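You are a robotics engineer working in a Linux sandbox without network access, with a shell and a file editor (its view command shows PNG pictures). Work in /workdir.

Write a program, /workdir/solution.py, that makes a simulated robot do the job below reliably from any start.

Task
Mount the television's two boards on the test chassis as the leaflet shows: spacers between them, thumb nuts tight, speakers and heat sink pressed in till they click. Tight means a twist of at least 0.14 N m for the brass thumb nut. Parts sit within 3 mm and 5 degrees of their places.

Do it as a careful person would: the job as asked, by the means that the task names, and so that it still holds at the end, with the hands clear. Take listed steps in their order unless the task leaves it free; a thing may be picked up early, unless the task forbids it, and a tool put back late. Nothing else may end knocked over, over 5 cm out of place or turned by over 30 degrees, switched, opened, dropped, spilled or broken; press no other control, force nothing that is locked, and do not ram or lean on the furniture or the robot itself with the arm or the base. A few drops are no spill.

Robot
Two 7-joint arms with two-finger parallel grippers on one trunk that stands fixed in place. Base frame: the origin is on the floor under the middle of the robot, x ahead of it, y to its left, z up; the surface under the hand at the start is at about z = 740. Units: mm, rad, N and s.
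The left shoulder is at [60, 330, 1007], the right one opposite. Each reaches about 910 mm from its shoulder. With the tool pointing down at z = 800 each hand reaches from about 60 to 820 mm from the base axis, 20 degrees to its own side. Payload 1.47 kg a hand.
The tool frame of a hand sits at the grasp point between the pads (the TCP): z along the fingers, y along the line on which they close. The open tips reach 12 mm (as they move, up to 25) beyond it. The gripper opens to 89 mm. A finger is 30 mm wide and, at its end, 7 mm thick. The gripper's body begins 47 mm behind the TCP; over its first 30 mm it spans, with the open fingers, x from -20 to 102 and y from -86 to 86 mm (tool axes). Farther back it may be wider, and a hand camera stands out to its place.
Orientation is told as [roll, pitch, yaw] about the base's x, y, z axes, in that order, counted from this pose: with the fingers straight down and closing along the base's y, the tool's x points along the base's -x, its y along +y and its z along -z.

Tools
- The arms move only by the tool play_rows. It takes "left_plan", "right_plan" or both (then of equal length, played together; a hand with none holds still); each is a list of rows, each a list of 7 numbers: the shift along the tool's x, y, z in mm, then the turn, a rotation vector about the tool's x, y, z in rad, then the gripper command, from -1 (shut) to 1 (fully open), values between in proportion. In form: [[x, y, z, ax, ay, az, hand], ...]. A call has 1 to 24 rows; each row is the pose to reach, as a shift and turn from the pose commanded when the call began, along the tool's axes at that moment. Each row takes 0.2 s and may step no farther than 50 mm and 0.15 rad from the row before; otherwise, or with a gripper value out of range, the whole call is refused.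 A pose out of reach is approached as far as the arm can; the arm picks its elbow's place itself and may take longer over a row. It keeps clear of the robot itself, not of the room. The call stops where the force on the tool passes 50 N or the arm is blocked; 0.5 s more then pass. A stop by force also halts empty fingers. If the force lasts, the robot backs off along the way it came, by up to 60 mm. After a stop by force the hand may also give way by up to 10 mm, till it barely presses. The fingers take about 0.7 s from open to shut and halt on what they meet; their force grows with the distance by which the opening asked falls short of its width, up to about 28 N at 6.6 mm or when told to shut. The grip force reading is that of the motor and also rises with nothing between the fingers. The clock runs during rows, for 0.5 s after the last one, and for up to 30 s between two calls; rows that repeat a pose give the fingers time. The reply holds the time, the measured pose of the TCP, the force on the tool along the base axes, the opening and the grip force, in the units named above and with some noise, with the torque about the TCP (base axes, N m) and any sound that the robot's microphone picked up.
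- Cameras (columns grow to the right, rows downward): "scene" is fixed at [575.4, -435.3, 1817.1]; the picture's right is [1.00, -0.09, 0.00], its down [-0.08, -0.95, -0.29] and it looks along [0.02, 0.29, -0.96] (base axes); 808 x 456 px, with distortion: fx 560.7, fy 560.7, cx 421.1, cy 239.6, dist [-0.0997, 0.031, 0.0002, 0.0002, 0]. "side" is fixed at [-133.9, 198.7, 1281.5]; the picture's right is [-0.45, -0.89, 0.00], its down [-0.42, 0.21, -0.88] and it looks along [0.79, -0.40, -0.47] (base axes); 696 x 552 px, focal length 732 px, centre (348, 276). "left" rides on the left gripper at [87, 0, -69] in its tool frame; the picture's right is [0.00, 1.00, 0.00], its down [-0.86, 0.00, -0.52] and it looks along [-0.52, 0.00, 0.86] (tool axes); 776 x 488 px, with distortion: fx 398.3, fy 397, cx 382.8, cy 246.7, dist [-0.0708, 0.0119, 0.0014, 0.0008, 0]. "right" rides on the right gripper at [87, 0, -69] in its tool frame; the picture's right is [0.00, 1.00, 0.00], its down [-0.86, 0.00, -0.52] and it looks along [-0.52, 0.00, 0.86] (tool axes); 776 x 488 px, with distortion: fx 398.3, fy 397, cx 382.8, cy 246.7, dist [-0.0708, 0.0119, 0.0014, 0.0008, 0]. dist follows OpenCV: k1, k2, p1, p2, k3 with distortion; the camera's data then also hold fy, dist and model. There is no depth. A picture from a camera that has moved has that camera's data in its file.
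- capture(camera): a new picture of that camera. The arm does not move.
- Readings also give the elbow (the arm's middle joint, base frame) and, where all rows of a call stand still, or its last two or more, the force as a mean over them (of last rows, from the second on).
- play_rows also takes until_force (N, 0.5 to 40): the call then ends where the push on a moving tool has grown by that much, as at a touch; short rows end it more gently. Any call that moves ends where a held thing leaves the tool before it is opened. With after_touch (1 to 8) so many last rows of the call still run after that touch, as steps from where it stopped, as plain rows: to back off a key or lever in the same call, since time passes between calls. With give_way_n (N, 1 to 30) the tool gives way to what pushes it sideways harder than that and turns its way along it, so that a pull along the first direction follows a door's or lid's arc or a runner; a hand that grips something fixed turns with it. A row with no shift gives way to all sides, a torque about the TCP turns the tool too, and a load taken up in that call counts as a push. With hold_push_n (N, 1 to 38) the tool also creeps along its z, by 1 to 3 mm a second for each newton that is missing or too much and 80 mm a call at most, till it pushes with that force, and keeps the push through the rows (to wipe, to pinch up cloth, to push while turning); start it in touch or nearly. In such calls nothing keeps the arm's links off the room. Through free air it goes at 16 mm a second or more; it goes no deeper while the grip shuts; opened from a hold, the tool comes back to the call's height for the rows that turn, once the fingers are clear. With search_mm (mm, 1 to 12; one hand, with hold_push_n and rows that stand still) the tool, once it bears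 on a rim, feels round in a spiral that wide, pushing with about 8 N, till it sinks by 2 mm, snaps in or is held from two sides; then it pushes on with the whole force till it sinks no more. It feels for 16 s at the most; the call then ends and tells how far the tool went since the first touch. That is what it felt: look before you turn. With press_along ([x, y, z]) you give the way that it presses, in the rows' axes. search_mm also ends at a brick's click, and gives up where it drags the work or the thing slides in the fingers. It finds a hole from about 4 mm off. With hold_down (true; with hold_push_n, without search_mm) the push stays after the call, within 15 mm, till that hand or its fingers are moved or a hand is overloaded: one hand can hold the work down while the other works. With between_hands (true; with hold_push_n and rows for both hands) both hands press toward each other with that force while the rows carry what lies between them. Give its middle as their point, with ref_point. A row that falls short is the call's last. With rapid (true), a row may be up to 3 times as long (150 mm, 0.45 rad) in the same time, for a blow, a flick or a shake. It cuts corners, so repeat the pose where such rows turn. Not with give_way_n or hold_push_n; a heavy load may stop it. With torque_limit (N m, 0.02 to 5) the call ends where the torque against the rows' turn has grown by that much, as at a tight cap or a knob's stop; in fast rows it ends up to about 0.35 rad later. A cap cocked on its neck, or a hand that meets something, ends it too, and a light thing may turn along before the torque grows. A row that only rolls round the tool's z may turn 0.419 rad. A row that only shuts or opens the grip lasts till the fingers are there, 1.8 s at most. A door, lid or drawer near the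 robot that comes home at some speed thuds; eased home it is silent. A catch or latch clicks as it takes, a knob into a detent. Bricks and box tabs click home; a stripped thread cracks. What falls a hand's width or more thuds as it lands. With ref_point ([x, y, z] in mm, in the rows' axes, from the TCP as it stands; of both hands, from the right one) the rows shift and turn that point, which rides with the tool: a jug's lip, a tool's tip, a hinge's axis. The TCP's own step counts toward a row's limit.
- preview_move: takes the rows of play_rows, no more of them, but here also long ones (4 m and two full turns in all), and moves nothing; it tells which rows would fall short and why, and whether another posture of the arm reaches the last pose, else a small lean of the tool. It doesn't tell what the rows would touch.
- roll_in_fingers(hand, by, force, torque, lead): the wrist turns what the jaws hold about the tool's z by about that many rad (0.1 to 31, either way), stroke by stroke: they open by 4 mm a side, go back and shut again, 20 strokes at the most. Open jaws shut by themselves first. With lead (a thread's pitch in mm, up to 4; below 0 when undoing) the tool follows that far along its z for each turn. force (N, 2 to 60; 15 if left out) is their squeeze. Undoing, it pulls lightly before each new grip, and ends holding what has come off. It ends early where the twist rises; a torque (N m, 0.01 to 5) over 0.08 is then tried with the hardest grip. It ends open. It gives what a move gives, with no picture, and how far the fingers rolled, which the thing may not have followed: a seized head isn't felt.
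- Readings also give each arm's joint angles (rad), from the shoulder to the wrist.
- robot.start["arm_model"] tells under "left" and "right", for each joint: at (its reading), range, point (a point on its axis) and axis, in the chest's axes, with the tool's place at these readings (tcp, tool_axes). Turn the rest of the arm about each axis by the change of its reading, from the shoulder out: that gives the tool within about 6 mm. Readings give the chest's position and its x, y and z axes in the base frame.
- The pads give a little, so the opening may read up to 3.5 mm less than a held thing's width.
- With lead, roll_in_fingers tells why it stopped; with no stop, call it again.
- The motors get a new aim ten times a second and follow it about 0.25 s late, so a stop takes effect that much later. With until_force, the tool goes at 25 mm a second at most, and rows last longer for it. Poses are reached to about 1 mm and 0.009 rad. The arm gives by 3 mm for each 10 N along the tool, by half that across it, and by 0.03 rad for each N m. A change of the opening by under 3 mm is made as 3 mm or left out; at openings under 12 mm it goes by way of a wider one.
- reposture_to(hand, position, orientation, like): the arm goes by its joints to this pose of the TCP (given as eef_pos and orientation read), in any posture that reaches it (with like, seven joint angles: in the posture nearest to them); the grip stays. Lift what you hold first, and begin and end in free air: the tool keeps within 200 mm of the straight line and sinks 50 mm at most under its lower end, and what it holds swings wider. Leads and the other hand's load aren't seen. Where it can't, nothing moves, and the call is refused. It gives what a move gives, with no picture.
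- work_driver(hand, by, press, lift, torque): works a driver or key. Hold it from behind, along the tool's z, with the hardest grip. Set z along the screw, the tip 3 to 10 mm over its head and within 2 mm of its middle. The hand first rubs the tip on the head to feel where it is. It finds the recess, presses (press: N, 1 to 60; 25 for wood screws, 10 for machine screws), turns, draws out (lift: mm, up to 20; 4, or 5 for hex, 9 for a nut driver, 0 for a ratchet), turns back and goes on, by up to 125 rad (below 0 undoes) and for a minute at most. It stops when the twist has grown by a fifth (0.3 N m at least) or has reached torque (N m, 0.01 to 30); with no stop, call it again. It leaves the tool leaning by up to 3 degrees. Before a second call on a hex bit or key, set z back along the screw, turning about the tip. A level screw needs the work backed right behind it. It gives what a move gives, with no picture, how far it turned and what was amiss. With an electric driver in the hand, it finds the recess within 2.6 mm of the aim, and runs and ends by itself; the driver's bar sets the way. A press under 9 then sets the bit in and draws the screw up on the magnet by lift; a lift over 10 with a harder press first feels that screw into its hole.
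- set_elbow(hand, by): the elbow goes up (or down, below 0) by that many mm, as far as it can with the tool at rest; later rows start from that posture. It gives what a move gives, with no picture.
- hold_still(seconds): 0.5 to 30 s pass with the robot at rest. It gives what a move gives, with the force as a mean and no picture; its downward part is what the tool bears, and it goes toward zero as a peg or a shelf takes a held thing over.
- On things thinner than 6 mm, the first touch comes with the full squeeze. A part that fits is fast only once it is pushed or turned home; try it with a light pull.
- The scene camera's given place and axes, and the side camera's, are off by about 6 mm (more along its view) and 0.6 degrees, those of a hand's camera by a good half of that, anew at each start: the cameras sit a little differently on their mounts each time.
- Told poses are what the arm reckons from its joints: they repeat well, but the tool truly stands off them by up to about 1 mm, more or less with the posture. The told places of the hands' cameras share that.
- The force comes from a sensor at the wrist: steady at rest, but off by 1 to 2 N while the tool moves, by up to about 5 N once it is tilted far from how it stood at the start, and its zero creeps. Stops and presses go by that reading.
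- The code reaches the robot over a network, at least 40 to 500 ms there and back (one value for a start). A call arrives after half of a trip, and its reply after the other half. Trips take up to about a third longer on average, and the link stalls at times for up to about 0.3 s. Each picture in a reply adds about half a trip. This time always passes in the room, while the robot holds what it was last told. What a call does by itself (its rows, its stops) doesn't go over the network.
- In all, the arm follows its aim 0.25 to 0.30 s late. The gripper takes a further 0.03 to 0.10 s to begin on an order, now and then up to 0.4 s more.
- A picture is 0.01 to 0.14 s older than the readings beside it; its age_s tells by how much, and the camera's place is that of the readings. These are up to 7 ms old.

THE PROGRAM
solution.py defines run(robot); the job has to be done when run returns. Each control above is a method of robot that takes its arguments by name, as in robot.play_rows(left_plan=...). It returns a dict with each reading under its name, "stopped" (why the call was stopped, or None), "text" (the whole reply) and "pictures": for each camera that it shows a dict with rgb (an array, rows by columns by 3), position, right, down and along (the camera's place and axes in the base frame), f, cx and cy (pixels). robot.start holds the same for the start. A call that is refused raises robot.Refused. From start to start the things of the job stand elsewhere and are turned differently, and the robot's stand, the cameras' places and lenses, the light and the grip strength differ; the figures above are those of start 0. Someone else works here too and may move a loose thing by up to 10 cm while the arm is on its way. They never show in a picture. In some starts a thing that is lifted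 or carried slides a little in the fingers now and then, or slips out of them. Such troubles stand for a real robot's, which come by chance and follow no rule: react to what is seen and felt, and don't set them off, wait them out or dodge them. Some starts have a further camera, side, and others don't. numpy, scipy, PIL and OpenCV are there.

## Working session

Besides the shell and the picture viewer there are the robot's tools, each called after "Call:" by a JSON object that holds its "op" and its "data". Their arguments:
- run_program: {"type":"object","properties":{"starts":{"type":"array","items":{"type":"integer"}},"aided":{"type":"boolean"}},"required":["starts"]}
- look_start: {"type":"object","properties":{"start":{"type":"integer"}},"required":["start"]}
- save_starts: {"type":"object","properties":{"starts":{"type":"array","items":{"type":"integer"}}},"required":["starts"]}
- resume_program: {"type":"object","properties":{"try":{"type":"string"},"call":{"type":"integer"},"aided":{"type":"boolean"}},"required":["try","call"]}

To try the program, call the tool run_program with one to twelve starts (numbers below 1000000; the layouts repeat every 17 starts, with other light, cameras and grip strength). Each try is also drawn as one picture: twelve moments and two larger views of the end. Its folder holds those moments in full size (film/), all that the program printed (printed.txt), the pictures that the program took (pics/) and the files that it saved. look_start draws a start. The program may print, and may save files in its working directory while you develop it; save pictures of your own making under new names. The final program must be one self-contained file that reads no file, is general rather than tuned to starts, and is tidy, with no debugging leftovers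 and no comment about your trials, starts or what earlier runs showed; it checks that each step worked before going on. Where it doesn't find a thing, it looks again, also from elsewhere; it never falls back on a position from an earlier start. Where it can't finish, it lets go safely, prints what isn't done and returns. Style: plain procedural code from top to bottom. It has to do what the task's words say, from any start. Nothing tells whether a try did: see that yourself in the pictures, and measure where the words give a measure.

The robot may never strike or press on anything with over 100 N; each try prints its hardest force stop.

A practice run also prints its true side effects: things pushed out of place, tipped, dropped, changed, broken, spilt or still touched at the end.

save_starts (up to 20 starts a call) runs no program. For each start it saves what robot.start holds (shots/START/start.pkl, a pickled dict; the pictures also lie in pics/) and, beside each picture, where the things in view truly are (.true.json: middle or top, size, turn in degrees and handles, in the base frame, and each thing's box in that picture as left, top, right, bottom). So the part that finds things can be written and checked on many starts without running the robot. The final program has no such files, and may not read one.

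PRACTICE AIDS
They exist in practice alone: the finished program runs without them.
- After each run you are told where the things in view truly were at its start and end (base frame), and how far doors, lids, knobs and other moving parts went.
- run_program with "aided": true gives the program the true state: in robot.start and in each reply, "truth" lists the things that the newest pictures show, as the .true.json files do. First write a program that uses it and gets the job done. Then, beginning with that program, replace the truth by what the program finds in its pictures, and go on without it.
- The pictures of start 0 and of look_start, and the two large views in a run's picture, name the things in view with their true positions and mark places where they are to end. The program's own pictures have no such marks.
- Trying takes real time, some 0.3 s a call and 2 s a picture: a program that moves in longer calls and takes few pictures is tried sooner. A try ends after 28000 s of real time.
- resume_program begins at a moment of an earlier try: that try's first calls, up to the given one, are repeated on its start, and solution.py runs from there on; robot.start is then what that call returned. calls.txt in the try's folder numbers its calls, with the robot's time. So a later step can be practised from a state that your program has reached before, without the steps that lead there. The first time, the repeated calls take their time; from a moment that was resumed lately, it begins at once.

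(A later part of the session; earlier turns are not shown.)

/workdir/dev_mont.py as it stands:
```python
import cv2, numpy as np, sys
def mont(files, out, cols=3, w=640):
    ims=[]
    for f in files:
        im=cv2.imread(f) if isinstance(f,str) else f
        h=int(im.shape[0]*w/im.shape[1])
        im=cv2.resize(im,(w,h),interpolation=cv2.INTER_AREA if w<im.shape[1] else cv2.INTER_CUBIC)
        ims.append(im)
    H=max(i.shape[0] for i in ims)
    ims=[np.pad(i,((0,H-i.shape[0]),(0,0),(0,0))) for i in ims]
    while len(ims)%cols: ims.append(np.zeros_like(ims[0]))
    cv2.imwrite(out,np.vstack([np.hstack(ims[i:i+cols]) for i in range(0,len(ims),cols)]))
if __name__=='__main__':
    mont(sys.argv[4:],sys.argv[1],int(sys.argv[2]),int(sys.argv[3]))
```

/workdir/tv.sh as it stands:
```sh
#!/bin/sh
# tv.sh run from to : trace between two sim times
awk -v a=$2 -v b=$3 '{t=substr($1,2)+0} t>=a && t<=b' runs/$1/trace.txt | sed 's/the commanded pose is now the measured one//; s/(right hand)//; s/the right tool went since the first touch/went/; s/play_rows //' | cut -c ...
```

Call:
{"op": "run_program", "data": {"starts": [100,101,102,103,104,105,106,107,108,109,110,114]}}

```text
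start 100: the program ran to its end; ended at 1656 s after 523 calls; force stops 0; side effects: none; picture: runs/033_start100/film.png
truly, at the start (base frame, mm): steel test chassis middle [691.0, -149.0, 771.0], turned -47.0 degrees; orange television supply board middle [843.0, -429.0, 771.0], turned -42.0 degrees; green television signal board middle [940.0, -320.0, 770.0], turned -42.0 degrees; white nylon spacer middle [456.0, 52.0, 761.0], turned -48.0 degrees; white nylon spacer middle [508.0, -25.0, 761.0], turned -82.0 degrees; white nylon spacer middle [419.0, 19.0, 761.0], turned -48.0 degrees; white nylon spacer middle [480.0, -50.0, 761.0], turned -48.0 degrees; brass thumb nut middle [449.0, -15.0, 754.0], turned -48.0 degrees; brass thumb nut middle [379.0, -16.0, 754.0], turned -48.0 degrees; brass thumb nut middle [410.0, -50.0, 754.0], turned -48.0 degrees; brass thumb nut middle [443.0, -105.0, 754.0], turned -79.0 degrees; finned heat sink middle [487.0, 18.0, 756.0], turned -48.0 degrees; black oblong speaker middle [525.0, 99.0, 759.0], turned -48.0 degrees; black oblong speaker middle [571.0, 46.0, 759.0], turned -48.0 degrees; pegged parts board middle [487.0, 18.0, 748.0], turned -48.0 degrees; red t-shirt middle [673.0, 234.0, 772.0], its own corners (two of the hem, then the upper outer ends) [[614.0, 286.0, 741.0], [671.0, 241.0, 741.0], [639.0, 129.0, 741.0], [689.0, 327.0, 741.0]], the middle of its top edge [717.0, 158.0, 745.0], 20% lying open
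truly, at the end (base frame, mm): steel test chassis middle [688.0, -153.0, 771.0], turned -49.0 degrees; orange television supply board middle [687.0, -153.0, 768.0], turned -49.0 degrees; green television signal board middle [689.0, -152.0, 795.0], turned -49.0 degrees; white nylon spacer middle [700.0, -239.0, 772.0], turned -137.0 degrees; white nylon spacer middle [677.0, -68.0, 772.0], turned -71.0 degrees; white nylon spacer middle [606.0, -129.0, 772.0], turned -70.0 degrees; white nylon spacer middle [762.0, -166.0, 772.0], turned -106.0 degrees; brass thumb nut middle [605.0, -130.0, 793.0], turned -102.0 degrees; brass thumb nut middle [676.0, -68.0, 793.0], turned -74.0 degrees; brass thumb nut middle [762.0, -166.0, 793.0], turned -97.0 degrees; brass thumb nut middle [700.0, -238.0, 793.0], turned -113.0 degrees; finned heat sink middle [712.0, -137.0, 797.0], turned -49.0 degrees; black oblong speaker middle [608.0, -61.0, 760.0], turned -49.0 degrees; black oblong speaker middle [769.0, -245.0, 760.0], turned -49.0 degrees; door middle [293.0, 646.0, 999.0], turned to 0.0 degrees (shut 0.0, open 100.0)
truly, parts that move: door turns from 0 (shut) to 100 (open) degrees: 0 at the start, 0 to 0 on the way, 0 at the end
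Done: find the chassis
Done: press the speakers into their clips
Done: set the supply board on the studs
Done: put the spacers on the studs
Done: set the signal board on the spacers
Done: tighten the thumb nuts
Done: press the heat sink onto its chip
Done: slide the chassis back to its place
table 740.28 cpu 200 views 77 real 2869 Fri Dec 25 18:16:09 2026

start 101: the program ran to its end; ended at 1562 s after 536 calls; force stops 0; side effects: none; picture: runs/033_start101/film.png
truly, at the start (base frame, mm): steel test chassis middle [712.0, -120.0, 771.0], turned -48.0 degrees; orange television supply board middle [835.0, -414.0, 771.0], turned -42.0 degrees; green television signal board middle [932.0, -305.0, 770.0], turned -42.0 degrees; white nylon spacer middle [452.0, 53.0, 761.0], turned -46.0 degrees; white nylon spacer middle [527.0, -24.0, 761.0], turned -140.0 degrees; white nylon spacer middle [405.0, 10.0, 761.0], turned 146.0 degrees; white nylon spacer middle [480.0, -48.0, 761.0], turned -46.0 degrees; brass thumb nut middle [448.0, -15.0, 754.0], turned -46.0 degrees; brass thumb nut middle [378.0, -18.0, 754.0], turned -46.0 degrees; brass thumb nut middle [428.0, -45.0, 754.0], turned 59.0 degrees; brass thumb nut middle [441.0, -84.0, 754.0], turned -46.0 degrees; finned heat sink middle [484.0, 20.0, 756.0], turned -46.0 degrees; black oblong speaker middle [519.0, 102.0, 759.0], turned -46.0 degrees; black oblong speaker middle [564.0, 39.0, 759.0], turned 78.0 degrees; pegged parts board middle [484.0, 20.0, 748.0], turned -46.0 degrees; red t-shirt middle [673.0, 234.0, 772.0], its own corners (two of the hem, then the upper outer ends) [[614.0, 286.0, 741.0], [671.0, 241.0, 741.0], [639.0, 129.0, 741.0], [689.0, 327.0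, 741.0]], the middle of its top edge [717.0, 158.0, 745.0], 20% lying open
truly, at the end (base frame, mm): steel test chassis middle [709.0, -125.0, 771.0], turned -48.0 degrees; orange television supply board middle [708.0, -126.0, 768.0], turned -48.0 degrees; green television signal board middle [709.0, -126.0, 795.0], turned -48.0 degrees; white nylon spacer middle [626.0, -103.0, 772.0], turned -134.0 degrees; white nylon spacer middle [722.0, -211.0, 772.0], turned -149.0 degrees; white nylon spacer middle [783.0, -137.0, 772.0], turned 126.0 degrees; white nylon spacer middle [695.0, -41.0, 772.0], turned -56.0 degrees; brass thumb nut middle [626.0, -103.0, 793.0], turned -100.0 degrees; brass thumb nut middle [783.0, -137.0, 793.0], turned -97.0 degrees; brass thumb nut middle [696.0, -40.0, 793.0], turned -10.0 degrees; brass thumb nut middle [722.0, -210.0, 793.0], turned -85.0 degrees; finned heat sink middle [732.0, -111.0, 797.0], turned -48.0 degrees; black oblong speaker middle [627.0, -35.0, 760.0], turned -48.0 degrees; black oblong speaker middle [790.0, -216.0, 760.0], turned 132.0 degrees; door middle [293.0, 646.0, 999.0], turned to 0.0 degrees (shut 0.0, open 100.0)
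truly, parts that move: door turns from 0 (shut) to 100 (open) degrees: 0 at the start, 0 to 0 on the way, 0 at the end
Done: find the chassis
Done: press the speakers into their clips
Done: set the supply board on the studs
Done: put the spacers on the studs
Done: set the signal board on the spacers
Done: tighten the thumb nuts
Done: press the heat sink onto its chip
Done: slide the chassis back to its place
table 739.98 cpu 206 views 77 real 2792 Fri Dec 25 18:15:07 2026

start 102: the program ran to its end; ended at 1569 s after 538 calls; force stops 0; side effects: none; picture: runs/033_start102/film.png
truly, at the start (base frame, mm): steel test chassis middle [687.0, -141.0, 771.0], turned -45.0 degrees; orange television supply board middle [815.0, -406.0, 771.0], turned -50.0 degrees; green television signal board middle [928.0, -312.0, 770.0], turned -50.0 degrees; white nylon spacer middle [445.0, 47.0, 761.0], turned -49.0 degrees; white nylon spacer middle [506.0, -23.0, 761.0], turned -49.0 degrees; white nylon spacer middle [403.0, 28.0, 761.0], turned -83.0 degrees; white nylon spacer middle [493.0, -58.0, 761.0], turned 129.0 degrees; brass thumb nut middle [438.0, -21.0, 754.0], turned -49.0 degrees; brass thumb nut middle [368.0, -21.0, 754.0], turned -49.0 degrees; brass thumb nut middle [398.0, -56.0, 754.0], turned -49.0 degrees; brass thumb nut middle [428.0, -90.0, 754.0], turned -49.0 degrees; finned heat sink middle [476.0, 12.0, 756.0], turned -49.0 degrees; black oblong speaker middle [515.0, 92.0, 759.0], turned -49.0 degrees; black oblong speaker middle [560.0, 39.0, 759.0], turned -49.0 degrees; pegged parts board middle [476.0, 12.0, 748.0], turned -49.0 degrees; red t-shirt middle [673.0, 234.0, 772.0], its own corners (two of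 the hem, then the upper outer ends) [[614.0, 286.0, 741.0], [671.0, 241.0, 741.0], [639.0, 129.0, 741.0], [689.0, 327.0, 741.0]], the middle of its top edge [717.0, 158.0, 745.0], 20% lying open
truly, at the end (base frame, mm): steel test chassis middle [683.0, -145.0, 771.0], turned -45.0 degrees; orange television supply board middle [682.0, -145.0, 768.0], turned -45.0 degrees; green television signal board middle [683.0, -144.0, 795.0], turned -45.0 degrees; white nylon spacer middle [599.0, -127.0, 772.0], turned -134.0 degrees; white nylon spacer middle [665.0, -61.0, 772.0], turned -56.0 degrees; white nylon spacer middle [702.0, -229.0, 772.0], turned -101.0 degrees; white nylon spacer middle [758.0, -152.0, 772.0], turned 58.0 degrees; brass thumb nut middle [599.0, -128.0, 793.0], turned -95.0 degrees; brass thumb nut middle [665.0, -61.0, 793.0], turned -70.0 degrees; brass thumb nut middle [758.0, -152.0, 793.0], turned -50.0 degrees; brass thumb nut middle [702.0, -229.0, 793.0], turned -84.0 degrees; finned heat sink middle [706.0, -127.0, 797.0], turned -44.0 degrees; black oblong speaker middle [597.0, -59.0, 760.0], turned -45.0 degrees; black oblong speaker middle [770.0, -231.0, 760.0], turned -45.0 degrees; door middle [293.0, 646.0, 999.0], turned to 0.0 degrees (shut 0.0, open 100.0)
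truly, parts that move: door turns from 0 (shut) to 100 (open) degrees: 0 at the start, 0 to 0 on the way, 0 at the end
Done: find the chassis
Done: press the speakers into their clips
Done: set the supply board on the studs
Done: put the spacers on the studs
Done: set the signal board on the spacers
Done: tighten the thumb nuts
Done: press the heat sink onto its chip
Done: slide the chassis back to its place
table 740.18 cpu 202 views 78 real 2768 Fri Dec 25 18:15:54 2026

start 103: the program ran to its end; ended at 1538 s after 528 calls; force stops 0; side effects: none; picture: runs/033_start103/film.png
truly, at the start (base frame, mm): steel test chassis middle [676.0, 6.0, 771.0], turned -39.0 degrees; orange television supply board middle [794.0, -325.0, 771.0], turned -43.0 degrees; green television signal board middle [893.0, -218.0, 770.0], turned -43.0 degrees; white nylon spacer middle [402.0, 146.0, 761.0], turned -47.0 degrees; white nylon spacer middle [463.0, 90.0, 761.0], turned 153.0 degrees; white nylon spacer middle [365.0, 112.0, 761.0], turned -47.0 degrees; white nylon spacer middle [427.0, 44.0, 761.0], turned -47.0 degrees; brass thumb nut middle [396.0, 78.0, 754.0], turned -47.0 degrees; brass thumb nut middle [326.0, 76.0, 754.0], turned -47.0 degrees; brass thumb nut middle [357.0, 42.0, 754.0], turned -47.0 degrees; brass thumb nut middle [389.0, 8.0, 754.0], turned -47.0 degrees; finned heat sink middle [433.0, 112.0, 756.0], turned -47.0 degrees; black oblong speaker middle [469.0, 194.0, 759.0], turned -47.0 degrees; black oblong speaker middle [517.0, 142.0, 759.0], turned -47.0 degrees; pegged parts board middle [433.0, 112.0, 748.0], turned -47.0 degrees; red t-shirt middle [638.0, 340.0, 772.0], its own corners (two of the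 hem, then the upper outer ends) [[579.0, 392.0, 741.0], [636.0, 347.0, 741.0], [603.0, 235.0, 741.0], [654.0, 433.0, 741.0]], the middle of its top edge [681.0, 265.0, 745.0], 20% lying open
truly, at the end (base frame, mm): steel test chassis middle [673.0, 2.0, 771.0], turned -41.0 degrees; orange television supply board middle [672.0, 2.0, 768.0], turned -41.0 degrees; green television signal board middle [673.0, 2.0, 795.0], turned -40.0 degrees; white nylon spacer middle [649.0, 84.0, 772.0], turned -113.0 degrees; white nylon spacer middle [698.0, -81.0, 772.0], turned 70.0 degrees; white nylon spacer middle [588.0, 14.0, 772.0], turned -48.0 degrees; white nylon spacer middle [748.0, 0.0, 772.0], turned -62.0 degrees; brass thumb nut middle [588.0, 13.0, 793.0], turned -92.0 degrees; brass thumb nut middle [748.0, -1.0, 793.0], turned -90.0 degrees; brass thumb nut middle [649.0, 84.0, 793.0], turned -74.0 degrees; brass thumb nut middle [697.0, -81.0, 793.0], turned -97.0 degrees; finned heat sink middle [694.0, 21.0, 797.0], turned -41.0 degrees; black oblong speaker middle [581.0, 81.0, 760.0], turned -41.0 degrees; black oblong speaker middle [766.0, -78.0, 760.0], turned -41.0 degrees; door middle [258.0, 752.0, 999.0], turned to 0.0 degrees (shut 0.0, open 100.0)
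truly, parts that move: door turns from 0 (shut) to 100 (open) degrees: 0 at the start, 0 to 0 on the way, 0 at the end
Done: find the chassis
Done: press the speakers into their clips
Done: set the supply board on the studs
Done: put the spacers on the studs
Done: set the signal board on the spacers
Done: tighten the thumb nuts
Done: press the heat sink onto its chip
Done: slide the chassis back to its place
table 740.18 cpu 212 views 76 real 2750 Fri Dec 25 18:16:01 2026

start 104: the program ran to its end; ended at 1626 s after 533 calls; force stops 0; side effects: none; picture: runs/033_start104/film.png
truly, at the start (base frame, mm): steel test chassis middle [695.0, -2.0, 771.0], turned -47.0 degrees; orange television supply board middle [790.0, -306.0, 771.0], turned -51.0 degrees; green television signal board middle [903.0, -213.0, 770.0], turned -51.0 degrees; white nylon spacer middle [406.0, 152.0, 761.0], turned -48.0 degrees; white nylon spacer middle [468.0, 84.0, 761.0], turned -48.0 degrees; white nylon spacer middle [369.0, 118.0, 761.0], turned -48.0 degrees; white nylon spacer middle [448.0, 43.0, 761.0], turned -10.0 degrees; brass thumb nut middle [400.0, 84.0, 754.0], turned -48.0 degrees; brass thumb nut middle [330.0, 82.0, 754.0], turned -48.0 degrees; brass thumb nut middle [361.0, 48.0, 754.0], turned -48.0 degrees; brass thumb nut middle [392.0, 14.0, 754.0], turned -48.0 degrees; finned heat sink middle [437.0, 118.0, 756.0], turned -48.0 degrees; black oblong speaker middle [474.0, 199.0, 759.0], turned -48.0 degrees; black oblong speaker middle [521.0, 147.0, 759.0], turned -48.0 degrees; red t-shirt middle [638.0, 340.0, 772.0], its own corners (two of the hem, then the upper outer ends) [[579.0, 392.0, 741.0], [636.0, 347.0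, 741.0], [603.0, 235.0, 741.0], [654.0, 433.0, 741.0]], the middle of its top edge [681.0, 265.0, 745.0], 20% lying open; light switch rocker middle [766.0, 342.0, 1193.0], turned to 7.0 degrees (shut -7.0, open 7.0)
truly, at the end (base frame, mm): steel test chassis middle [692.0, -7.0, 771.0], turned -47.0 degrees; orange television supply board middle [691.0, -7.0, 768.0], turned -47.0 degrees; green television signal board middle [692.0, -6.0, 795.0], turned -47.0 degrees; white nylon spacer middle [678.0, 79.0, 772.0], turned -122.0 degrees; white nylon spacer middle [766.0, -17.0, 772.0], turned -137.0 degrees; white nylon spacer middle [609.0, 15.0, 772.0], turned -77.0 degrees; white nylon spacer middle [707.0, -91.0, 772.0], turned 18.0 degrees; brass thumb nut middle [609.0, 14.0, 793.0], turned -99.0 degrees; brass thumb nut middle [766.0, -18.0, 793.0], turned -97.0 degrees; brass thumb nut middle [678.0, 78.0, 793.0], turned -80.0 degrees; brass thumb nut middle [706.0, -92.0, 793.0], turned -100.0 degrees; finned heat sink middle [716.0, 10.0, 797.0], turned -48.0 degrees; black oblong speaker middle [609.0, 83.0, 760.0], turned -48.0 degrees; black oblong speaker middle [775.0, -97.0, 760.0], turned -47.0 degrees; door middle [258.0, 752.0, 999.0], turned to 0.0 degrees (shut 0.0, open 100.0)
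truly, parts that move: light switch rocker turns from -7 (shut) to 7 (open) degrees: 7 at the start, 7 to 7 on the way, 7 at the end; door turns from 0 (shut) to 100 (open) degrees: 0 at the start, 0 to 0 on the way, 0 at the end
Done: find the chassis
Done: press the speakers into their clips
Done: set the supply board on the studs
Done: put the spacers on the studs
Done: set the signal board on the spacers
Done: tighten the thumb nuts
Done: press the heat sink onto its chip
Done: slide the chassis back to its place
table 740.08 cpu 207 views 77 real 2917 Fri Dec 25 18:15:56 2026

start 105: the program ran to its end; ended at 1654 s after 531 calls; force stops 0; side effects: none; picture: runs/033_start105/film.png
truly, at the start (base frame, mm): steel test chassis middle [658.0, 35.0, 771.0], turned -48.0 degrees; orange television supply board middle [794.0, -289.0, 771.0], turned -44.0 degrees; green television signal board middle [894.0, -183.0, 770.0], turned -44.0 degrees; white nylon spacer middle [412.0, 220.0, 761.0], turned -42.0 degrees; white nylon spacer middle [489.0, 162.0, 761.0], turned 106.0 degrees; white nylon spacer middle [396.0, 190.0, 761.0], turned 80.0 degrees; white nylon spacer middle [447.0, 121.0, 761.0], turned -42.0 degrees; brass thumb nut middle [420.0, 147.0, 754.0], turned 57.0 degrees; brass thumb nut middle [343.0, 144.0, 754.0], turned -42.0 degrees; brass thumb nut middle [377.0, 113.0, 754.0], turned -42.0 degrees; brass thumb nut middle [411.0, 82.0, 754.0], turned -42.0 degrees; finned heat sink middle [446.0, 189.0, 756.0], turned -42.0 degrees; black oblong speaker middle [475.0, 274.0, 759.0], turned -42.0 degrees; black oblong speaker middle [528.0, 217.0, 759.0], turned 17.0 degrees; red t-shirt middle [638.0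, 410.0, 772.0], its own corners (two of the hem, then the upper outer ends) [[579.0, 463.0, 741.0], [636.0, 418.0, 741.0], [603.0, 306.0, 741.0], [654.0, 503.0, 741.0]], the middle of its top edge [681.0, 335.0, 745.0], 20% lying open; pegged parts board middle [446.0, 189.0, 748.0], turned -42.0 degrees
truly, at the end (base frame, mm): steel test chassis middle [655.0, 29.0, 771.0], turned -50.0 degrees; orange television supply board middle [655.0, 28.0, 768.0], turned -50.0 degrees; green television signal board middle [656.0, 30.0, 795.0], turned -50.0 degrees; white nylon spacer middle [646.0, 115.0, 772.0], turned -121.0 degrees; white nylon spacer middle [729.0, 15.0, 772.0], turned 79.0 degrees; white nylon spacer middle [573.0, 55.0, 772.0], turned 46.0 degrees; white nylon spacer middle [665.0, -56.0, 772.0], turned -138.0 degrees; brass thumb nut middle [573.0, 54.0, 793.0], turned 35.0 degrees; brass thumb nut middle [729.0, 14.0, 793.0], turned -101.0 degrees; brass thumb nut middle [646.0, 114.0, 793.0], turned -80.0 degrees; brass thumb nut middle [665.0, -57.0, 793.0], turned -101.0 degrees; finned heat sink middle [680.0, 45.0, 797.0], turned -50.0 degrees; black oblong speaker middle [578.0, 123.0, 760.0], turned -51.0 degrees; black oblong speaker middle [733.0, -65.0, 760.0], turned -50.0 degrees; door middle [258.0, 823.0, 999.0], turned to 0.0 degrees (shut 0.0, open 100.0); pegged parts board middle [446.0, 189.0, 748.0], turned -42.0 degrees
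truly, parts that move: door turns from 0 (shut) to 100 (open) degrees: 0 at the start, 0 to 0 on the way, 0 at the end
Done: find the chassis
Done: press the speakers into their clips
Done: set the supply board on the studs
Done: put the spacers on the studs
Done: set the signal board on the spacers
Done: tighten the thumb nuts
Done: press the heat sink onto its chip
Done: slide the chassis back to its place
table 739.48 cpu 230 views 77 real 3004 Fri Dec 25 18:15:19 2026

start 106: the program ran to its end; ended at 1676 s after 577 calls; force stops 0; side effects: none; picture: runs/033_start106/film.png
truly, at the start (base frame, mm): steel test chassis middle [667.0, -11.0, 771.0], turned -58.0 degrees; orange television supply board middle [801.0, -342.0, 771.0], turned -39.0 degrees; green television signal board middle [893.0, -229.0, 770.0], turned -39.0 degrees; white nylon spacer middle [416.0, 163.0, 761.0], turned -45.0 degrees; white nylon spacer middle [482.0, 98.0, 761.0], turned -45.0 degrees; white nylon spacer middle [381.0, 128.0, 761.0], turned -45.0 degrees; white nylon spacer middle [446.0, 63.0, 761.0], turned -45.0 degrees; brass thumb nut middle [414.0, 95.0, 754.0], turned -45.0 degrees; brass thumb nut middle [344.0, 91.0, 754.0], turned -45.0 degrees; brass thumb nut middle [376.0, 58.0, 754.0], turned -45.0 degrees; brass thumb nut middle [400.0, 29.0, 754.0], turned -15.0 degrees; finned heat sink middle [449.0, 131.0, 756.0], turned -45.0 degrees; black oblong speaker middle [482.0, 214.0, 759.0], turned -45.0 degrees; black oblong speaker middle [532.0, 164.0, 759.0], turned -45.0 degrees; red t-shirt middle [638.0, 340.0, 772.0], its own corners (two of the hem, then the upper outer ends) [[579.0, 392.0, 741.0], [636.0, 347.0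, 741.0], [603.0, 235.0, 741.0], [654.0, 433.0, 741.0]], the middle of its top edge [681.0, 265.0, 745.0], 20% lying open; pegged parts board middle [449.0, 131.0, 748.0], turned -45.0 degrees
truly, at the end (base frame, mm): steel test chassis middle [665.0, -16.0, 771.0], turned -59.0 degrees; orange television supply board middle [665.0, -17.0, 768.0], turned -59.0 degrees; green television signal board middle [666.0, -16.0, 795.0], turned -59.0 degrees; white nylon spacer middle [588.0, 21.0, 772.0], turned -131.0 degrees; white nylon spacer middle [735.0, -41.0, 772.0], turned -120.0 degrees; white nylon spacer middle [669.0, 71.0, 772.0], turned -80.0 degrees; white nylon spacer middle [662.0, -102.0, 772.0], turned -81.0 degrees; brass thumb nut middle [588.0, 22.0, 793.0], turned -110.0 degrees; brass thumb nut middle [735.0, -42.0, 793.0], turned -107.0 degrees; brass thumb nut middle [669.0, 70.0, 793.0], turned -156.0 degrees; brass thumb nut middle [661.0, -102.0, 793.0], turned -68.0 degrees; finned heat sink middle [692.0, -5.0, 797.0], turned -60.0 degrees; black oblong speaker middle [603.0, 89.0, 760.0], turned -60.0 degrees; black oblong speaker middle [727.0, -121.0, 760.0], turned -59.0 degrees; door middle [258.0, 752.0, 999.0], turned to 0.0 degrees (shut 0.0, open 100.0)
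truly, parts that move: door turns from 0 (shut) to 100 (open) degrees: 0 at the start, 0 to 0 on the way, 0 at the end
Done: find the chassis
Done: press the speakers into their clips
Done: set the supply board on the studs
Done: put the spacers on the studs
Done: set the signal board on the spacers
Done: tighten the thumb nuts
Done: press the heat sink onto its chip
Done: slide the chassis back to its place
table 739.88 cpu 238 views 85 real 3159 Fri Dec 25 18:14:30 2026

start 107: the program ran to its end; ended at 1537 s after 526 calls; force stops 0; side effects: none; picture: runs/033_start107/film.png
truly, at the start (base frame, mm): steel test chassis middle [716.0, 25.0, 771.0], turned -45.0 degrees; orange television supply board middle [820.0, -263.0, 771.0], turned -42.0 degrees; green television signal board middle [919.0, -155.0, 770.0], turned -42.0 degrees; white nylon spacer middle [445.0, 186.0, 761.0], turned -46.0 degrees; white nylon spacer middle [508.0, 119.0, 761.0], turned -46.0 degrees; white nylon spacer middle [408.0, 151.0, 761.0], turned -46.0 degrees; white nylon spacer middle [472.0, 84.0, 761.0], turned -46.0 degrees; brass thumb nut middle [440.0, 118.0, 754.0], turned -46.0 degrees; brass thumb nut middle [370.0, 115.0, 754.0], turned -46.0 degrees; brass thumb nut middle [402.0, 81.0, 754.0], turned -46.0 degrees; brass thumb nut middle [431.0, 35.0, 754.0], turned 121.0 degrees; finned heat sink middle [476.0, 152.0, 756.0], turned -46.0 degrees; black oblong speaker middle [512.0, 234.0, 759.0], turned -46.0 degrees; black oblong speaker middle [560.0, 183.0, 759.0], turned -46.0 degrees; pegged parts board middle [476.0, 152.0, 748.0], turned -46.0 degrees; red t-shirt middle [673.0, 375.0, 772.0], its own corners (two of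 the hem, then the upper outer ends) [[614.0, 428.0, 741.0], [671.0, 383.0, 741.0], [639.0, 271.0, 741.0], [689.0, 468.0, 741.0]], the middle of its top edge [717.0, 300.0, 745.0], 20% lying open
truly, at the end (base frame, mm): steel test chassis middle [715.0, 26.0, 771.0], turned -44.0 degrees; orange television supply board middle [714.0, 26.0, 768.0], turned -44.0 degrees; green television signal board middle [716.0, 26.0, 795.0], turned -44.0 degrees; white nylon spacer middle [631.0, 43.0, 772.0], turned -114.0 degrees; white nylon spacer middle [790.0, 19.0, 772.0], turned -131.0 degrees; white nylon spacer middle [696.0, 110.0, 772.0], turned -48.0 degrees; white nylon spacer middle [734.0, -58.0, 772.0], turned -109.0 degrees; brass thumb nut middle [631.0, 42.0, 793.0], turned -95.0 degrees; brass thumb nut middle [789.0, 19.0, 793.0], turned -91.0 degrees; brass thumb nut middle [696.0, 110.0, 793.0], turned -73.0 degrees; brass thumb nut middle [734.0, -58.0, 793.0], turned 177.0 degrees; finned heat sink middle [738.0, 43.0, 797.0], turned -43.0 degrees; black oblong speaker middle [628.0, 111.0, 760.0], turned -44.0 degrees; black oblong speaker middle [803.0, -59.0, 760.0], turned -45.0 degrees; door middle [293.0, 787.0, 999.0], turned to 0.0 degrees (shut 0.0, open 100.0)
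truly, parts that move: door turns from 0 (shut) to 100 (open) degrees: 0 at the start, 0 to 0 on the way, 0 at the end
Done: find the chassis
Done: press the speakers into their clips
Done: set the supply board on the studs
Done: put the spacers on the studs
Done: set the signal board on the spacers
Done: tighten the thumb nuts
Done: press the heat sink onto its chip
Done: slide the chassis back to its place
table 740.28 cpu 204 views 75 real 2762 Fri Dec 25 18:15:15 2026

start 108: the program ran to its end; ended at 1755 s after 537 calls; force stops 0; side effects: none; picture: runs/033_start108/film.png
truly, at the start (base frame, mm): steel test chassis middle [719.0, -47.0, 771.0], turned -40.0 degrees; orange television supply board middle [816.0, -357.0, 771.0], turned -41.0 degrees; green television signal board middle [912.0, -247.0, 770.0], turned -41.0 degrees; white nylon spacer middle [452.0, 128.0, 761.0], turned -45.0 degrees; white nylon spacer middle [510.0, 59.0, 761.0], turned 12.0 degrees; white nylon spacer middle [416.0, 93.0, 761.0], turned -45.0 degrees; white nylon spacer middle [482.0, 28.0, 761.0], turned -45.0 degrees; brass thumb nut middle [449.0, 60.0, 754.0], turned -45.0 degrees; brass thumb nut middle [379.0, 55.0, 754.0], turned -45.0 degrees; brass thumb nut middle [412.0, 23.0, 754.0], turned -45.0 degrees; brass thumb nut middle [444.0, -10.0, 754.0], turned -45.0 degrees; finned heat sink middle [484.0, 95.0, 756.0], turned -45.0 degrees; black oblong speaker middle [518.0, 178.0, 759.0], turned -45.0 degrees; black oblong speaker middle [586.0, 134.0, 759.0], turned 3.0 degrees; pegged parts board middle [484.0, 95.0, 748.0], turned -45.0 degrees; red t-shirt middle [673.0, 304.0, 772.0], its own corners (two of the hem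, then the upper outer ends) [[614.0, 357.0, 741.0], [671.0, 312.0, 741.0], [639.0, 200.0, 741.0], [689.0, 397.0, 741.0]], the middle of its top edge [717.0, 229.0, 745.0], 20% lying open
truly, at the end (base frame, mm): steel test chassis middle [718.0, -50.0, 771.0], turned -41.0 degrees; orange television supply board middle [717.0, -50.0, 768.0], turned -41.0 degrees; green television signal board middle [717.0, -50.0, 795.0], turned -41.0 degrees; white nylon spacer middle [695.0, 32.0, 772.0], turned -39.0 degrees; white nylon spacer middle [742.0, -133.0, 772.0], turned -66.0 degrees; white nylon spacer middle [633.0, -37.0, 772.0], turned -71.0 degrees; white nylon spacer middle [792.0, -52.0, 772.0], turned -122.0 degrees; brass thumb nut middle [633.0, -38.0, 793.0], turned -90.0 degrees; brass thumb nut middle [695.0, 33.0, 793.0], turned -68.0 degrees; brass thumb nut middle [793.0, -53.0, 793.0], turned -92.0 degrees; brass thumb nut middle [741.0, -133.0, 793.0], turned -150.0 degrees; finned heat sink middle [739.0, -32.0, 797.0], turned -40.0 degrees; black oblong speaker middle [626.0, 30.0, 760.0], turned -41.0 degrees; black oblong speaker middle [810.0, -130.0, 760.0], turned -41.0 degrees; door middle [293.0, 716.0, 999.0], turned to 0.0 degrees (shut 0.0, open 100.0)
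truly, parts that move: door turns from 0 (shut) to 100 (open) degrees: 0 at the start, 0 to 0 on the way, 0 at the end
Done: find the chassis
Done: press the speakers into their clips
Done: set the supply board on the studs
Done: put the spacers on the studs
Done: set the signal board on the spacers
Done: tighten the thumb nuts
Done: press the heat sink onto its chip
Done: slide the chassis back to its place
table 740.38 cpu 220 views 81 real 3200 Fri Dec 25 18:14:29 2026

start 109: the program ran to its end; ended at 1798 s after 525 calls; force stops 0; side effects: none; picture: runs/033_start109/film.png
truly, at the start (base frame, mm): steel test chassis middle [653.0, -35.0, 771.0], turned -56.0 degrees; orange television supply board middle [810.0, -343.0, 771.0], turned -37.0 degrees; green television signal board middle [898.0, -226.0, 770.0], turned -37.0 degrees; white nylon spacer middle [416.0, 163.0, 761.0], turned -45.0 degrees; white nylon spacer middle [480.0, 87.0, 761.0], turned -124.0 degrees; white nylon spacer middle [381.0, 128.0, 761.0], turned -45.0 degrees; white nylon spacer middle [429.0, 61.0, 761.0], turned 164.0 degrees; brass thumb nut middle [414.0, 95.0, 754.0], turned -45.0 degrees; brass thumb nut middle [328.0, 88.0, 754.0], turned 53.0 degrees; brass thumb nut middle [376.0, 58.0, 754.0], turned -45.0 degrees; brass thumb nut middle [409.0, 25.0, 754.0], turned -45.0 degrees; finned heat sink middle [449.0, 131.0, 756.0], turned -45.0 degrees; black oblong speaker middle [482.0, 214.0, 759.0], turned -45.0 degrees; black oblong speaker middle [532.0, 164.0, 759.0], turned -45.0 degrees; pegged parts board middle [449.0, 131.0, 748.0], turned -45.0 degrees; light switch rocker middle [766.0, 342.0, 1193.0], turned to 7.0 degrees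 (shut -7.0, open 7.0)
truly, at the end (base frame, mm): steel test chassis middle [651.0, -39.0, 771.0], turned -56.0 degrees; orange television supply board middle [651.0, -40.0, 768.0], turned -56.0 degrees; green television signal board middle [650.0, -39.0, 795.0], turned -56.0 degrees; white nylon spacer middle [652.0, -126.0, 772.0], turned -124.0 degrees; white nylon spacer middle [723.0, -61.0, 772.0], turned -106.0 degrees; white nylon spacer middle [651.0, 47.0, 772.0], turned -60.0 degrees; white nylon spacer middle [573.0, -5.0, 772.0], turned 107.0 degrees; brass thumb nut middle [572.0, -5.0, 793.0], turned -107.0 degrees; brass thumb nut middle [652.0, -125.0, 793.0], turned -22.0 degrees; brass thumb nut middle [651.0, 47.0, 793.0], turned -85.0 degrees; brass thumb nut middle [722.0, -61.0, 793.0], turned -106.0 degrees; finned heat sink middle [676.0, -27.0, 797.0], turned -56.0 degrees; black oblong speaker middle [584.0, 63.0, 760.0], turned -57.0 degrees; black oblong speaker middle [719.0, -141.0, 760.0], turned -56.0 degrees; door middle [258.0, 752.0, 999.0], turned to 0.0 degrees (shut 0.0, open 100.0)
truly, parts that move: light switch rocker turns from -7 (shut) to 7 (open) degrees: 7 at the start, 7 to 7 on the way, 7 at the end; door turns from 0 (shut) to 100 (open) degrees: 0 at the start, 0 to 0 on the way, 0 at the end
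Done: find the chassis
Done: press the speakers into their clips
Done: set the supply board on the studs
Done: put the spacers on the studs
Done: set the signal board on the spacers
Done: tighten the thumb nuts
Done: press the heat sink onto its chip
Done: slide the chassis back to its place
table 740.48 cpu 207 views 75 real 3080 Fri Dec 25 18:14:29 2026

start 110: the program ran to its end; ended at 340 s after 111 calls; force stops 0; side effects: none; picture: runs/033_start110/film.png
truly, at the start (base frame, mm): steel test chassis middle [654.0, 41.0, 771.0], turned -39.0 degrees; orange television supply board middle [804.0, -233.0, 771.0], turned -46.0 degrees; green television signal board middle [908.0, -131.0, 770.0], turned -46.0 degrees; white nylon spacer middle [430.0, 231.0, 761.0], turned -47.0 degrees; white nylon spacer middle [503.0, 165.0, 761.0], turned -175.0 degrees; white nylon spacer middle [394.0, 197.0, 761.0], turned -47.0 degrees; white nylon spacer middle [456.0, 130.0, 761.0], turned -47.0 degrees; brass thumb nut middle [425.0, 163.0, 754.0], turned -47.0 degrees; brass thumb nut middle [355.0, 161.0, 754.0], turned -47.0 degrees; brass thumb nut middle [386.0, 127.0, 754.0], turned -47.0 degrees; brass thumb nut middle [428.0, 86.0, 754.0], turned -152.0 degrees; finned heat sink middle [461.0, 197.0, 756.0], turned -47.0 degrees; black oblong speaker middle [498.0, 279.0, 759.0], turned -47.0 degrees; black oblong speaker middle [545.0, 227.0, 759.0], turned -47.0 degrees; red t-shirt middle [638.0, 410.0, 772.0], its own corners (two of the hem, then the upper outer ends) [[579.0, 463.0, 741.0], [636.0, 418.0, 741.0], [603.0, 306.0, 741.0], [654.0, 503.0, 741.0]], the middle of its top edge [681.0, 335.0, 745.0], 20% lying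 open; pegged parts board middle [461.0, 197.0, 748.0], turned -47.0 degrees
truly, at the end (base frame, mm): steel test chassis middle [654.0, 41.0, 771.0], turned -39.0 degrees; orange television supply board middle [801.0, -227.0, 771.0], turned -43.0 degrees; green television signal board middle [909.0, -131.0, 770.0], turned -46.0 degrees; white nylon spacer middle [430.0, 231.0, 761.0], turned -47.0 degrees; white nylon spacer middle [503.0, 165.0, 761.0], turned -175.0 degrees; white nylon spacer middle [394.0, 197.0, 761.0], turned -47.0 degrees; white nylon spacer middle [456.0, 130.0, 761.0], turned -47.0 degrees; brass thumb nut middle [425.0, 163.0, 754.0], turned -47.0 degrees; brass thumb nut middle [355.0, 161.0, 754.0], turned -47.0 degrees; brass thumb nut middle [386.0, 127.0, 754.0], turned -47.0 degrees; brass thumb nut middle [428.0, 86.0, 754.0], turned -152.0 degrees; finned heat sink middle [461.0, 197.0, 756.0], turned -47.0 degrees; black oblong speaker middle [559.0, 117.0, 760.0], turned -39.0 degrees; black oblong speaker middle [776.0, -11.0, 766.0], turned 137.0 degrees; door middle [258.0, 823.0, 999.0], turned to 0.0 degrees (shut 0.0, open 100.0); pegged parts board middle [461.0, 197.0, 748.0], turned -47.0 degrees
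truly, parts that move: door turns from 0 (shut) to 100 (open) degrees: 0 at the start, 0 to 0 on the way, 0 at the end
Done: find the chassis
Stopped, since the speaker is out of reach. Not done: press the speakers into their clips; set the supply board on the studs; put the spacers on the studs; set the signal board on the spacers; tighten the thumb nuts; press the heat sink onto its chip; slide the chassis back to its place
table 740.58 cpu 183 views 27 real 764 Fri Dec 25 18:14:30 2026

start 114: the program ran to its end; ended at 1608 s after 477 calls; force stops 0; side effects: none; picture: runs/033_start114/film.png
truly, at the start (base frame, mm): steel test chassis middle [482.0, -163.0, 771.0], turned -90.0 degrees; orange television supply board middle [362.0, -495.0, 771.0], turned -91.0 degrees; green television signal board middle [508.0, -497.0, 770.0], turned -91.0 degrees; white nylon spacer middle [460.0, 123.0, 761.0], turned -91.0 degrees; white nylon spacer middle [458.0, 31.0, 761.0], turned -91.0 degrees; white nylon spacer middle [410.0, 124.0, 761.0], turned -91.0 degrees; white nylon spacer middle [408.0, 32.0, 761.0], turned -91.0 degrees; brass thumb nut middle [409.0, 78.0, 754.0], turned -91.0 degrees; brass thumb nut middle [357.0, 125.0, 754.0], turned -91.0 degrees; brass thumb nut middle [356.0, 79.0, 754.0], turned -91.0 degrees; brass thumb nut middle [374.0, 15.0, 754.0], turned -70.0 degrees; finned heat sink middle [459.0, 77.0, 756.0], turned -91.0 degrees; black oblong speaker middle [542.0, 110.0, 759.0], turned -91.0 degrees; black oblong speaker middle [540.0, 40.0, 759.0], turned -91.0 degrees; pegged parts board middle [459.0, 77.0, 748.0], turned -91.0 degrees
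truly, at the end (base frame, mm): steel test chassis middle [475.0, -167.0, 771.0], turned -90.0 degrees; orange television supply board middle [475.0, -166.0, 768.0], turned -91.0 degrees; green television signal board middle [476.0, -166.0, 795.0], turned -90.0 degrees; white nylon spacer middle [523.0, -95.0, 772.0], turned -157.0 degrees; white nylon spacer middle [522.0, -225.0, 772.0], turned -172.0 degrees; white nylon spacer middle [428.0, -94.0, 772.0], turned -152.0 degrees; white nylon spacer middle [428.0, -239.0, 772.0], turned -109.0 degrees; brass thumb nut middle [428.0, -94.0, 793.0], turned 147.0 degrees; brass thumb nut middle [522.0, -95.0, 793.0], turned 128.0 degrees; brass thumb nut middle [522.0, -225.0, 793.0], turned 172.0 degrees; brass thumb nut middle [427.0, -238.0, 793.0], turned -165.0 degrees; finned heat sink middle [504.0, -170.0, 797.0], turned -90.0 degrees; black oblong speaker middle [476.0, -45.0, 760.0], turned -90.0 degrees; black oblong speaker middle [474.0, -289.0, 760.0], turned -90.0 degrees; ribbed board rest middle [435.0, -496.0, 750.0], turned -91.0 degrees
Done: find the chassis
Done: press the speakers into their clips
Done: set the supply board on the studs
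Done: put the spacers on the studs
Done: set the signal board on the spacers
Done: tighten the thumb nuts
Done: press the heat sink onto its chip
Done: slide the chassis back to its place
table 739.68 cpu 198 views 67 real 2810 Fri Dec 25 18:15:17 2026
```

```bash
cd /workdir && cp -r src src_033 && python3 dev_ev.py 033 | cut -c1-600; ./tv.sh 033_start110 120 345 210 | grep -v "fit \|match_drawing\|measure.*None" | cut -c1-200 | head -90
```

```text
033_start100 search 12 miss 21 1296:None(view65 thumb)
033_start101 search 2 miss 30 386:None(view36 space) 386:None(view36 space) 390:None(view37 space) 390:None(view37 space)
033_start102 search 4 miss 30 346:None(view31 space) 346:None(view31 space) 349:None(view32 space) 349:None(view32 space) 395:None(view36 space) 395:None(view36 space) 395:None(view36 space) 399:None(view37 space) 399:None(view37 space) 1233:None(view66 thumb)
033_start103 search 4 miss 28 1205:None(view64 thumb)
033_start104 search 3 miss 28 401:None(view35 space) 405:None(view36 space) 405:None(view36 space) 1280:None(view65 thumb)
033_start105 search 7 miss 29 1317:thumb:search(cmd play_rows {'hold_push) 1546:None(view69 heat) 1546:None([view68 view6) 1546:freely 1546:heat:find#2
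033_start106 search 9 miss 39 180:speaker:SLIP 475:signal:SLIP 476:None(view43 chass) 481:None(view44 signa) 485:None(view45 signa) 485:signal:NOTSITS 485:signal:take_hold#2 485:signal:find#2 508:signal:set_in#2 512:signal:inhand[-1.2, 1.3, -3.2, 1.2, 72.1, -9.1] 1257:None(view69 thumb) 1546:heat:search(cmd play_rows {'hold_push) 1558:heat:search(cmd play_rows {'hold_push) 1579:heat:take_hold#2 1580:heat:find#2 1608:freely 1616:heat:set_in#2
033_start107 search 5 miss 29 1012:thumb:search(cmd play_rows {'hold_push)
033_start108 search 4 miss 24 331:spacer:SLIP 338:None(view27 space) 338:None(view27 space) 338:None(view27 space) 338:None(view27 space) 338:None(view27 space) 338:None(view27 space) 391:None(view32 space) 391:None(view32 space) 391:None(view32 space) 391:None(view32 space) 391:None(view32 space) 391:None(view32 space) 448:None(view37 space) 448:None(view37 space) 448:None(view37 space) 448:None(view37 space) 448:None(view37 space) 448:None(view37 space) 1126:None(view62 thumb) 1126:None([view61 view6) 1126:freely 1126:thumb:find#2 1382:None(view69 thumb)
033_start109 search 9 miss 30 602:signal:search(cmd play_rows {'hold_push)
033_start110 search 0 miss 8 133:speaker:SLIP 135:None(view13 chass) 138:None(view14 speak) 142:None(view15 chass) 142:speaker:NOTSITS 142:speaker:take_hold#2 142:speaker:find#2 147:None(view16 speak) 147:None([view16] speak) 147:freely 147:None(view16 speak) 147:None([view16] speak) 147:freely 147:None(view16 speak) 147:None([view16] speak) 147:freely 147:None(view16 speak) 147:None([view16] speak) 147:freely 147:None(view16 speak) 147:None([view16] speak) 147:freely 147:None(view16 speak) 147:None([view16] speak) 147:freely 147:None(view16 speak) 147:None([view16] speak) 147:freely
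033_start114 search 9 miss 17 481:None(view39 chass) 1259:None(view57 thumb) 1316:thumb:search(cmd play_rows {'hold_push)
[121.1 244]       cmd {'until_force': 6} [542.9, 223.5, 826.5] [-0.2, 0.1, 0.0] 46.1 []
[121.1 246]   measure view12 speaker+0 <546.1 227.4 748.6 -47.2d> -> <546.0 227.7 748.6 -47.3d>
[125.3 250]       cmd {'until_force': 6} [542.7, 224.4, 782.1] [-0.5, 0.2, 0.2] 46.1 []
[126.3 252]   close_on  speaker+0 <546.0 227.7 748.6 -47.3d> 0.20 -> True
[126.3 252]   take_hold  speaker+0 [<513.5 244.6 748.6 -47.2d>] <749.2 -36.6 750.6 -39.1d> -> None
[127.7 255] set_in  chassis [122 0 10] 15 ...
[132.8 262]       cmd {} [747.4, -39.3, 864.5] [-0.5, 0.5, -0.1] 0.0 ['stopped in row 14 : the held thing left the tool; ']
[138.1 284]   measure view14 chassis <654.5 40.4 740.6 -39.1d> -> <654.6 41.3 740.6 -39.1d>
[142.5 297]   sits  speaker+0 chassis [122 0 10] -> False
[142.5 297] take_hold  speaker+0 [<747.4 -38.9 748.6 0.0d> <513.5 244.6 748.6 -47.2d>] <749.2 -36.6 750.6 -39.1d> ...
[142.5 297] find_part  speaker+0 [<747.4 -38.9 748.6 0.0d> <513.5 244.6 748.6 -47.2d>] <749.2 -36.6 750.6 -39.1d> ...
[146.6 342]   measure_freely [view16] speaker~+0 <730.2 -166.7 740.6 -50.0d> -> <732.0 -179.8 733.1 -46.0d>
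[146.6 343]   find_part  speaker+0 [<747.4 -38.9 748.6 0.0d> <513.5 244.6 748.6 -47.2d>] <749.2 -36.6 750.6 -39.1d> -> [speaker~+0 <732.0 -179.8 733.1 -46.0d>]
[146.6 347]   roomiest_grips  speaker~+0 <732.0 -179.8 733.1 -46.0d> -> [[speaker~+0 <732.0 -179.8 733.1 -46.0d>] [speaker~+12 <732.0 -179.8 733.1 -46.0d>] [speaker~+0! <732.0 -179.8 733.1 -46.0d>] [s
[167.5 364]   way_of_cone  <732.0 -179.8 733.1 -46.0d> -> 1
[173.1 369]       cmd {'until_force': 6} [715.7, -163.8, 822.9] [-0.2, -0.8, -0.2] 46.1 []
[178.0 378]       cmd {'until_force': 6} [720.9, -173.4, 780.4] [-0.9, 0.2, 2.0] 32.1 []
[179.2 380]   close_on  speaker~+0 <732.0 -179.8 733.1 -46.0d> 0.30 -> False
[183.1 384] find_part  speaker+0 [<732.0 -179.8 733.1 -46.0d> <747.4 -38.9 748.6 0.0d> <513.5 244.6 748.6 -47.2d>] <749.2 -36.6 750.6 -39.1d> ...
[219.0 459]       miss 10 <486.0 209.8 913.9 51.7d> [-1.1  1.1  0.6] [-0.5  0.  -4.7] [0.688, 0.595, 0.274, 1.492, -0.215, 0.78, 0.119]
[305.5 706]   measure_freely [view25] speaker~+0 <858.6 113.5 740.6 -30.0d> -> <863.4 123.2 731.1 -34.2d>
[305.5 706]   find_part  speaker+0 [<732.0 -179.8 733.1 -46.0d> <747.4 -38.9 748.6 0.0d> <513.5 244.6 748.6 -47.2d>] <749.2 -36.6 750.6 -39.1d> -> [speaker~+0 <863.4 123.2 731.1 -34.2d>]
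[305.5 730]   roomiest_grips  speaker~+0 <863.4 123.2 731.1 -34.2d> -> [[speaker~+-12 <863.4 123.2 731.1 -34.2d>] [speaker~+-12! <863.4 123.2 731.1 -34.2d>] [speaker~+0 <863.4 123.2 731.1 -34.2d>] [sp
[330.6 754]   way_of_cone  <863.4 123.2 731.1 -34.2d> -> 1
[339.1 763]       miss 21 <290.0 -400.0 1096.9 35.2d> [ 0.5 -0.6 -2.1] [ 2. -0. -2.] [0.07, -0.824, -0.208, 2.307, -0.15, 1.648, -0.7]
```

```bash
cd /workdir && python3 dev_geo.py 033_start110 13 14 15 16 19 25; ./tv.sh 033_start110 146 147 240 | head -40
```

```text
[146.6 323]   match_drawing view16 speaker+0 <747.4 -38.9 748.6 0.0d> 130 -> [[0.62229395 <777.4 -9.9 748.6 -43.0d>] [0.38836288 <753.4 71.1 748.6 50.9d>] [0.38503265 <673.4 -81.9 748.6 50.9d>] [0.37146357 <732.4 88.1 748.6 50.9d>]]
[146.6 324]     fit [view16] share 0.29 n 36/124 [-0.5  1.2  0. ] [0.  0.  2.7]
[146.6 324]   measure view16 speaker+0 <777.3 -10.0 749.6 -43.0d> -> None
[146.6 328]   measure_freely [view16] speaker+0 <777.3 -10.0 749.6 -43.0d> -> None
[146.6 329]     fit [view16] share 0.27 n 34/124 [ 0.7 -5.8  0. ] [0.  0.  1.2]
[146.6 329]   measure view16 speaker+0 <753.0 74.6 740.6 50.9d> -> None
[146.6 334]   measure_freely [view16] speaker+0 <753.0 74.6 740.6 50.9d> -> None
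[146.6 334]     fit [view16] share 0.30 n 32/124 [-0.5 -4.1  0. ] [0.  0.  2.4]
[146.6 334]   measure view16 speaker+0 <670.3 -83.7 740.6 50.9d> -> None
[146.6 336]   measure_freely [view16] speaker+0 <670.3 -83.7 740.6 50.9d> -> None
[146.6 337]     fit [view16] share 0.19 n 23/124 [-0. -0.  0.] [ 0.   0.  26.1]
[146.6 337]   measure view16 speaker+0 <731.3 92.1 740.6 50.9d> -> None
[146.6 338]   measure_freely [view16] speaker+0 <731.3 92.1 740.6 50.9d> -> None
[146.6 339]     fit [view16] share 0.30 n 37/124 [0.  2.1 0. ] [  0.    0.  -23.5]
[146.6 339]   measure view16 speaker+0 <768.5 -81.6 740.6 -39.1d> -> None
[146.6 340]   measure_freely [view16] speaker+0 <768.5 -81.6 740.6 -39.1d> -> None
[146.6 340]     fit [view16] share 0.11 n 13/124 [-0.6 -0.3  0. ] [  0.    0.  -14.8]
[146.6 340]   measure view16 speaker+0 <822.3 -36.1 740.6 47.0d> -> None
[146.6 340]   measure_freely [view16] speaker+0 <822.3 -36.1 740.6 47.0d> -> None
[146.6 341]   match_drawing view16 speaker~+0 <747.4 -38.9 748.6 0.0d> 130 -> [[0.6377507 <773.4 -6.9 748.6 -40.0d>] [0.47377023 <731.4 -161.9 748.6 -50.0d>] [0.46515328 <681.4 -74.9 748.6 50.0d>]]
[146.6 341]     fit [view16] share 0.52 n 28/54 [-0.3  1.1  0. ] [0.  0.  0.4]
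[146.6 341]   measure view16 speaker~+0 <773.4 -7.0 749.6 -40.0d> -> None
[146.6 342]   measure_freely [view16] speaker~+0 <773.4 -7.0 749.6 -40.0d> -> None
[146.6 342]     fit [view16] share 0.50 n 27/54 [0.4 0.4 0. ] [0.  0.  3.8]
[146.6 342]   measure view16 speaker~+0 <730.2 -166.7 740.6 -50.0d> -> None
[146.6 342]   measure_freely [view16] speaker~+0 <730.2 -166.7 740.6 -50.0d> -> <732.0 -179.8 733.1 -46.0d>
[146.6 342]     fit [view16] share 0.33 n 16/54 [0.8 0.6 0. ] [  0.    0.  -29.8]
[146.6 342]   measure view16 speaker~+0 <681.8 -74.7 749.6 50.0d> -> None
[146.6 343]   measure_freely [view16] speaker~+0 <681.8 -74.7 749.6 50.0d> -> None
[146.6 343]   find_part  speaker+0 [<747.4 -38.9 748.6 0.0d> <513.5 244.6 748.6 -47.2d>] <749.2 -36.6 750.6 -39.1d> -> [speaker~+0 <732.0 -179.8 733.1 -46.0d>]
[146.6 344]   match_drawing view16 speaker+0 <732.0 -179.8 733.1 -46.0d> 95.00 -> [[0.37640595 <767.7 -93.4 717.4 -38.0d>] [0.36710164 <677.4 -106.1 709.3 -125.5d>] [0.3440518 <698.5 -122.2 715.6 -129.4d>]]
[146.6 344]   match_drawing view16 spacer <732.0 -179.8 733.1 -46.0d> 63.00 -> [[0.96522087 <724.4 -218.0 741.0 -46.0d>] [0.7986081 <790.4 -157.1 735.0 -46.0d>] [0.5447134 <756.7 -183.2 736.9 -46.0d>]]
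[146.6 344]   match_drawing view16 thumb nut <732.0 -179.8 733.1 -46.0d> 60.00 -> [[0.38667127 <731.5 -236.8 746.2 -46.0d>] [0.33729458 <728.9 -210.1 739.7 -46.0d>] [0.30201328 <705.5 -221.3 739.5 -46.0d>]]
[146.6 346]   match_drawing view16 heat sink <732.0 -179.8 733.1 -46.0d> 64.00 -> [[0.3177528 <710.8 -198.9 734.9 -46.0d>]]
[146.6 346]   match_drawing view16 speaker~+0 <732.0 -179.8 733.1 -46.0d> 95.00 -> [[0.54476374 <732.7 -179.1 733.0 -46.0d>] [0.5043878 <745.8 -166.9 731.8 -46.0d>]]
[146.6 347]   match_drawing view16 spacer~ <732.0 -179.8 733.1 -46.0d> 63.00 -> [[0.5991648 <709.1 -166.7 727.2 -127.2d>] [0.5966082 <749.2 -193.8 738.4 -46.0d>] [0.5769254 <713.4 -141.5 721.9 -137.0d>]]
[146.6 347]   match_drawing view16 thumb nut~ <732.0 -179.8 733.1 -46.0d> 60.00 -> [[0.47966212 <728.2 -237.2 745.9 -107.4d>] [0.46191728 <707.6 -225.5 740.7 -97.4d>] [0.45351067 <731.0 -144.4 724.8 -46.0d>]]
[146.6 347]   roomiest_grips  speaker~+0 <732.0 -179.8 733.1 -46.0d> -> [[speaker~+0 <732.0 -179.8 733.1 -46.0d>] [speaker~+12 <732.0 -179.8 733.1 -46.0d>] [speaker~+0! <732.0 -179.8 733.1 -46.0d>] [speaker~+12! <732.0 -179.8 733.1 -46.0d>]
```

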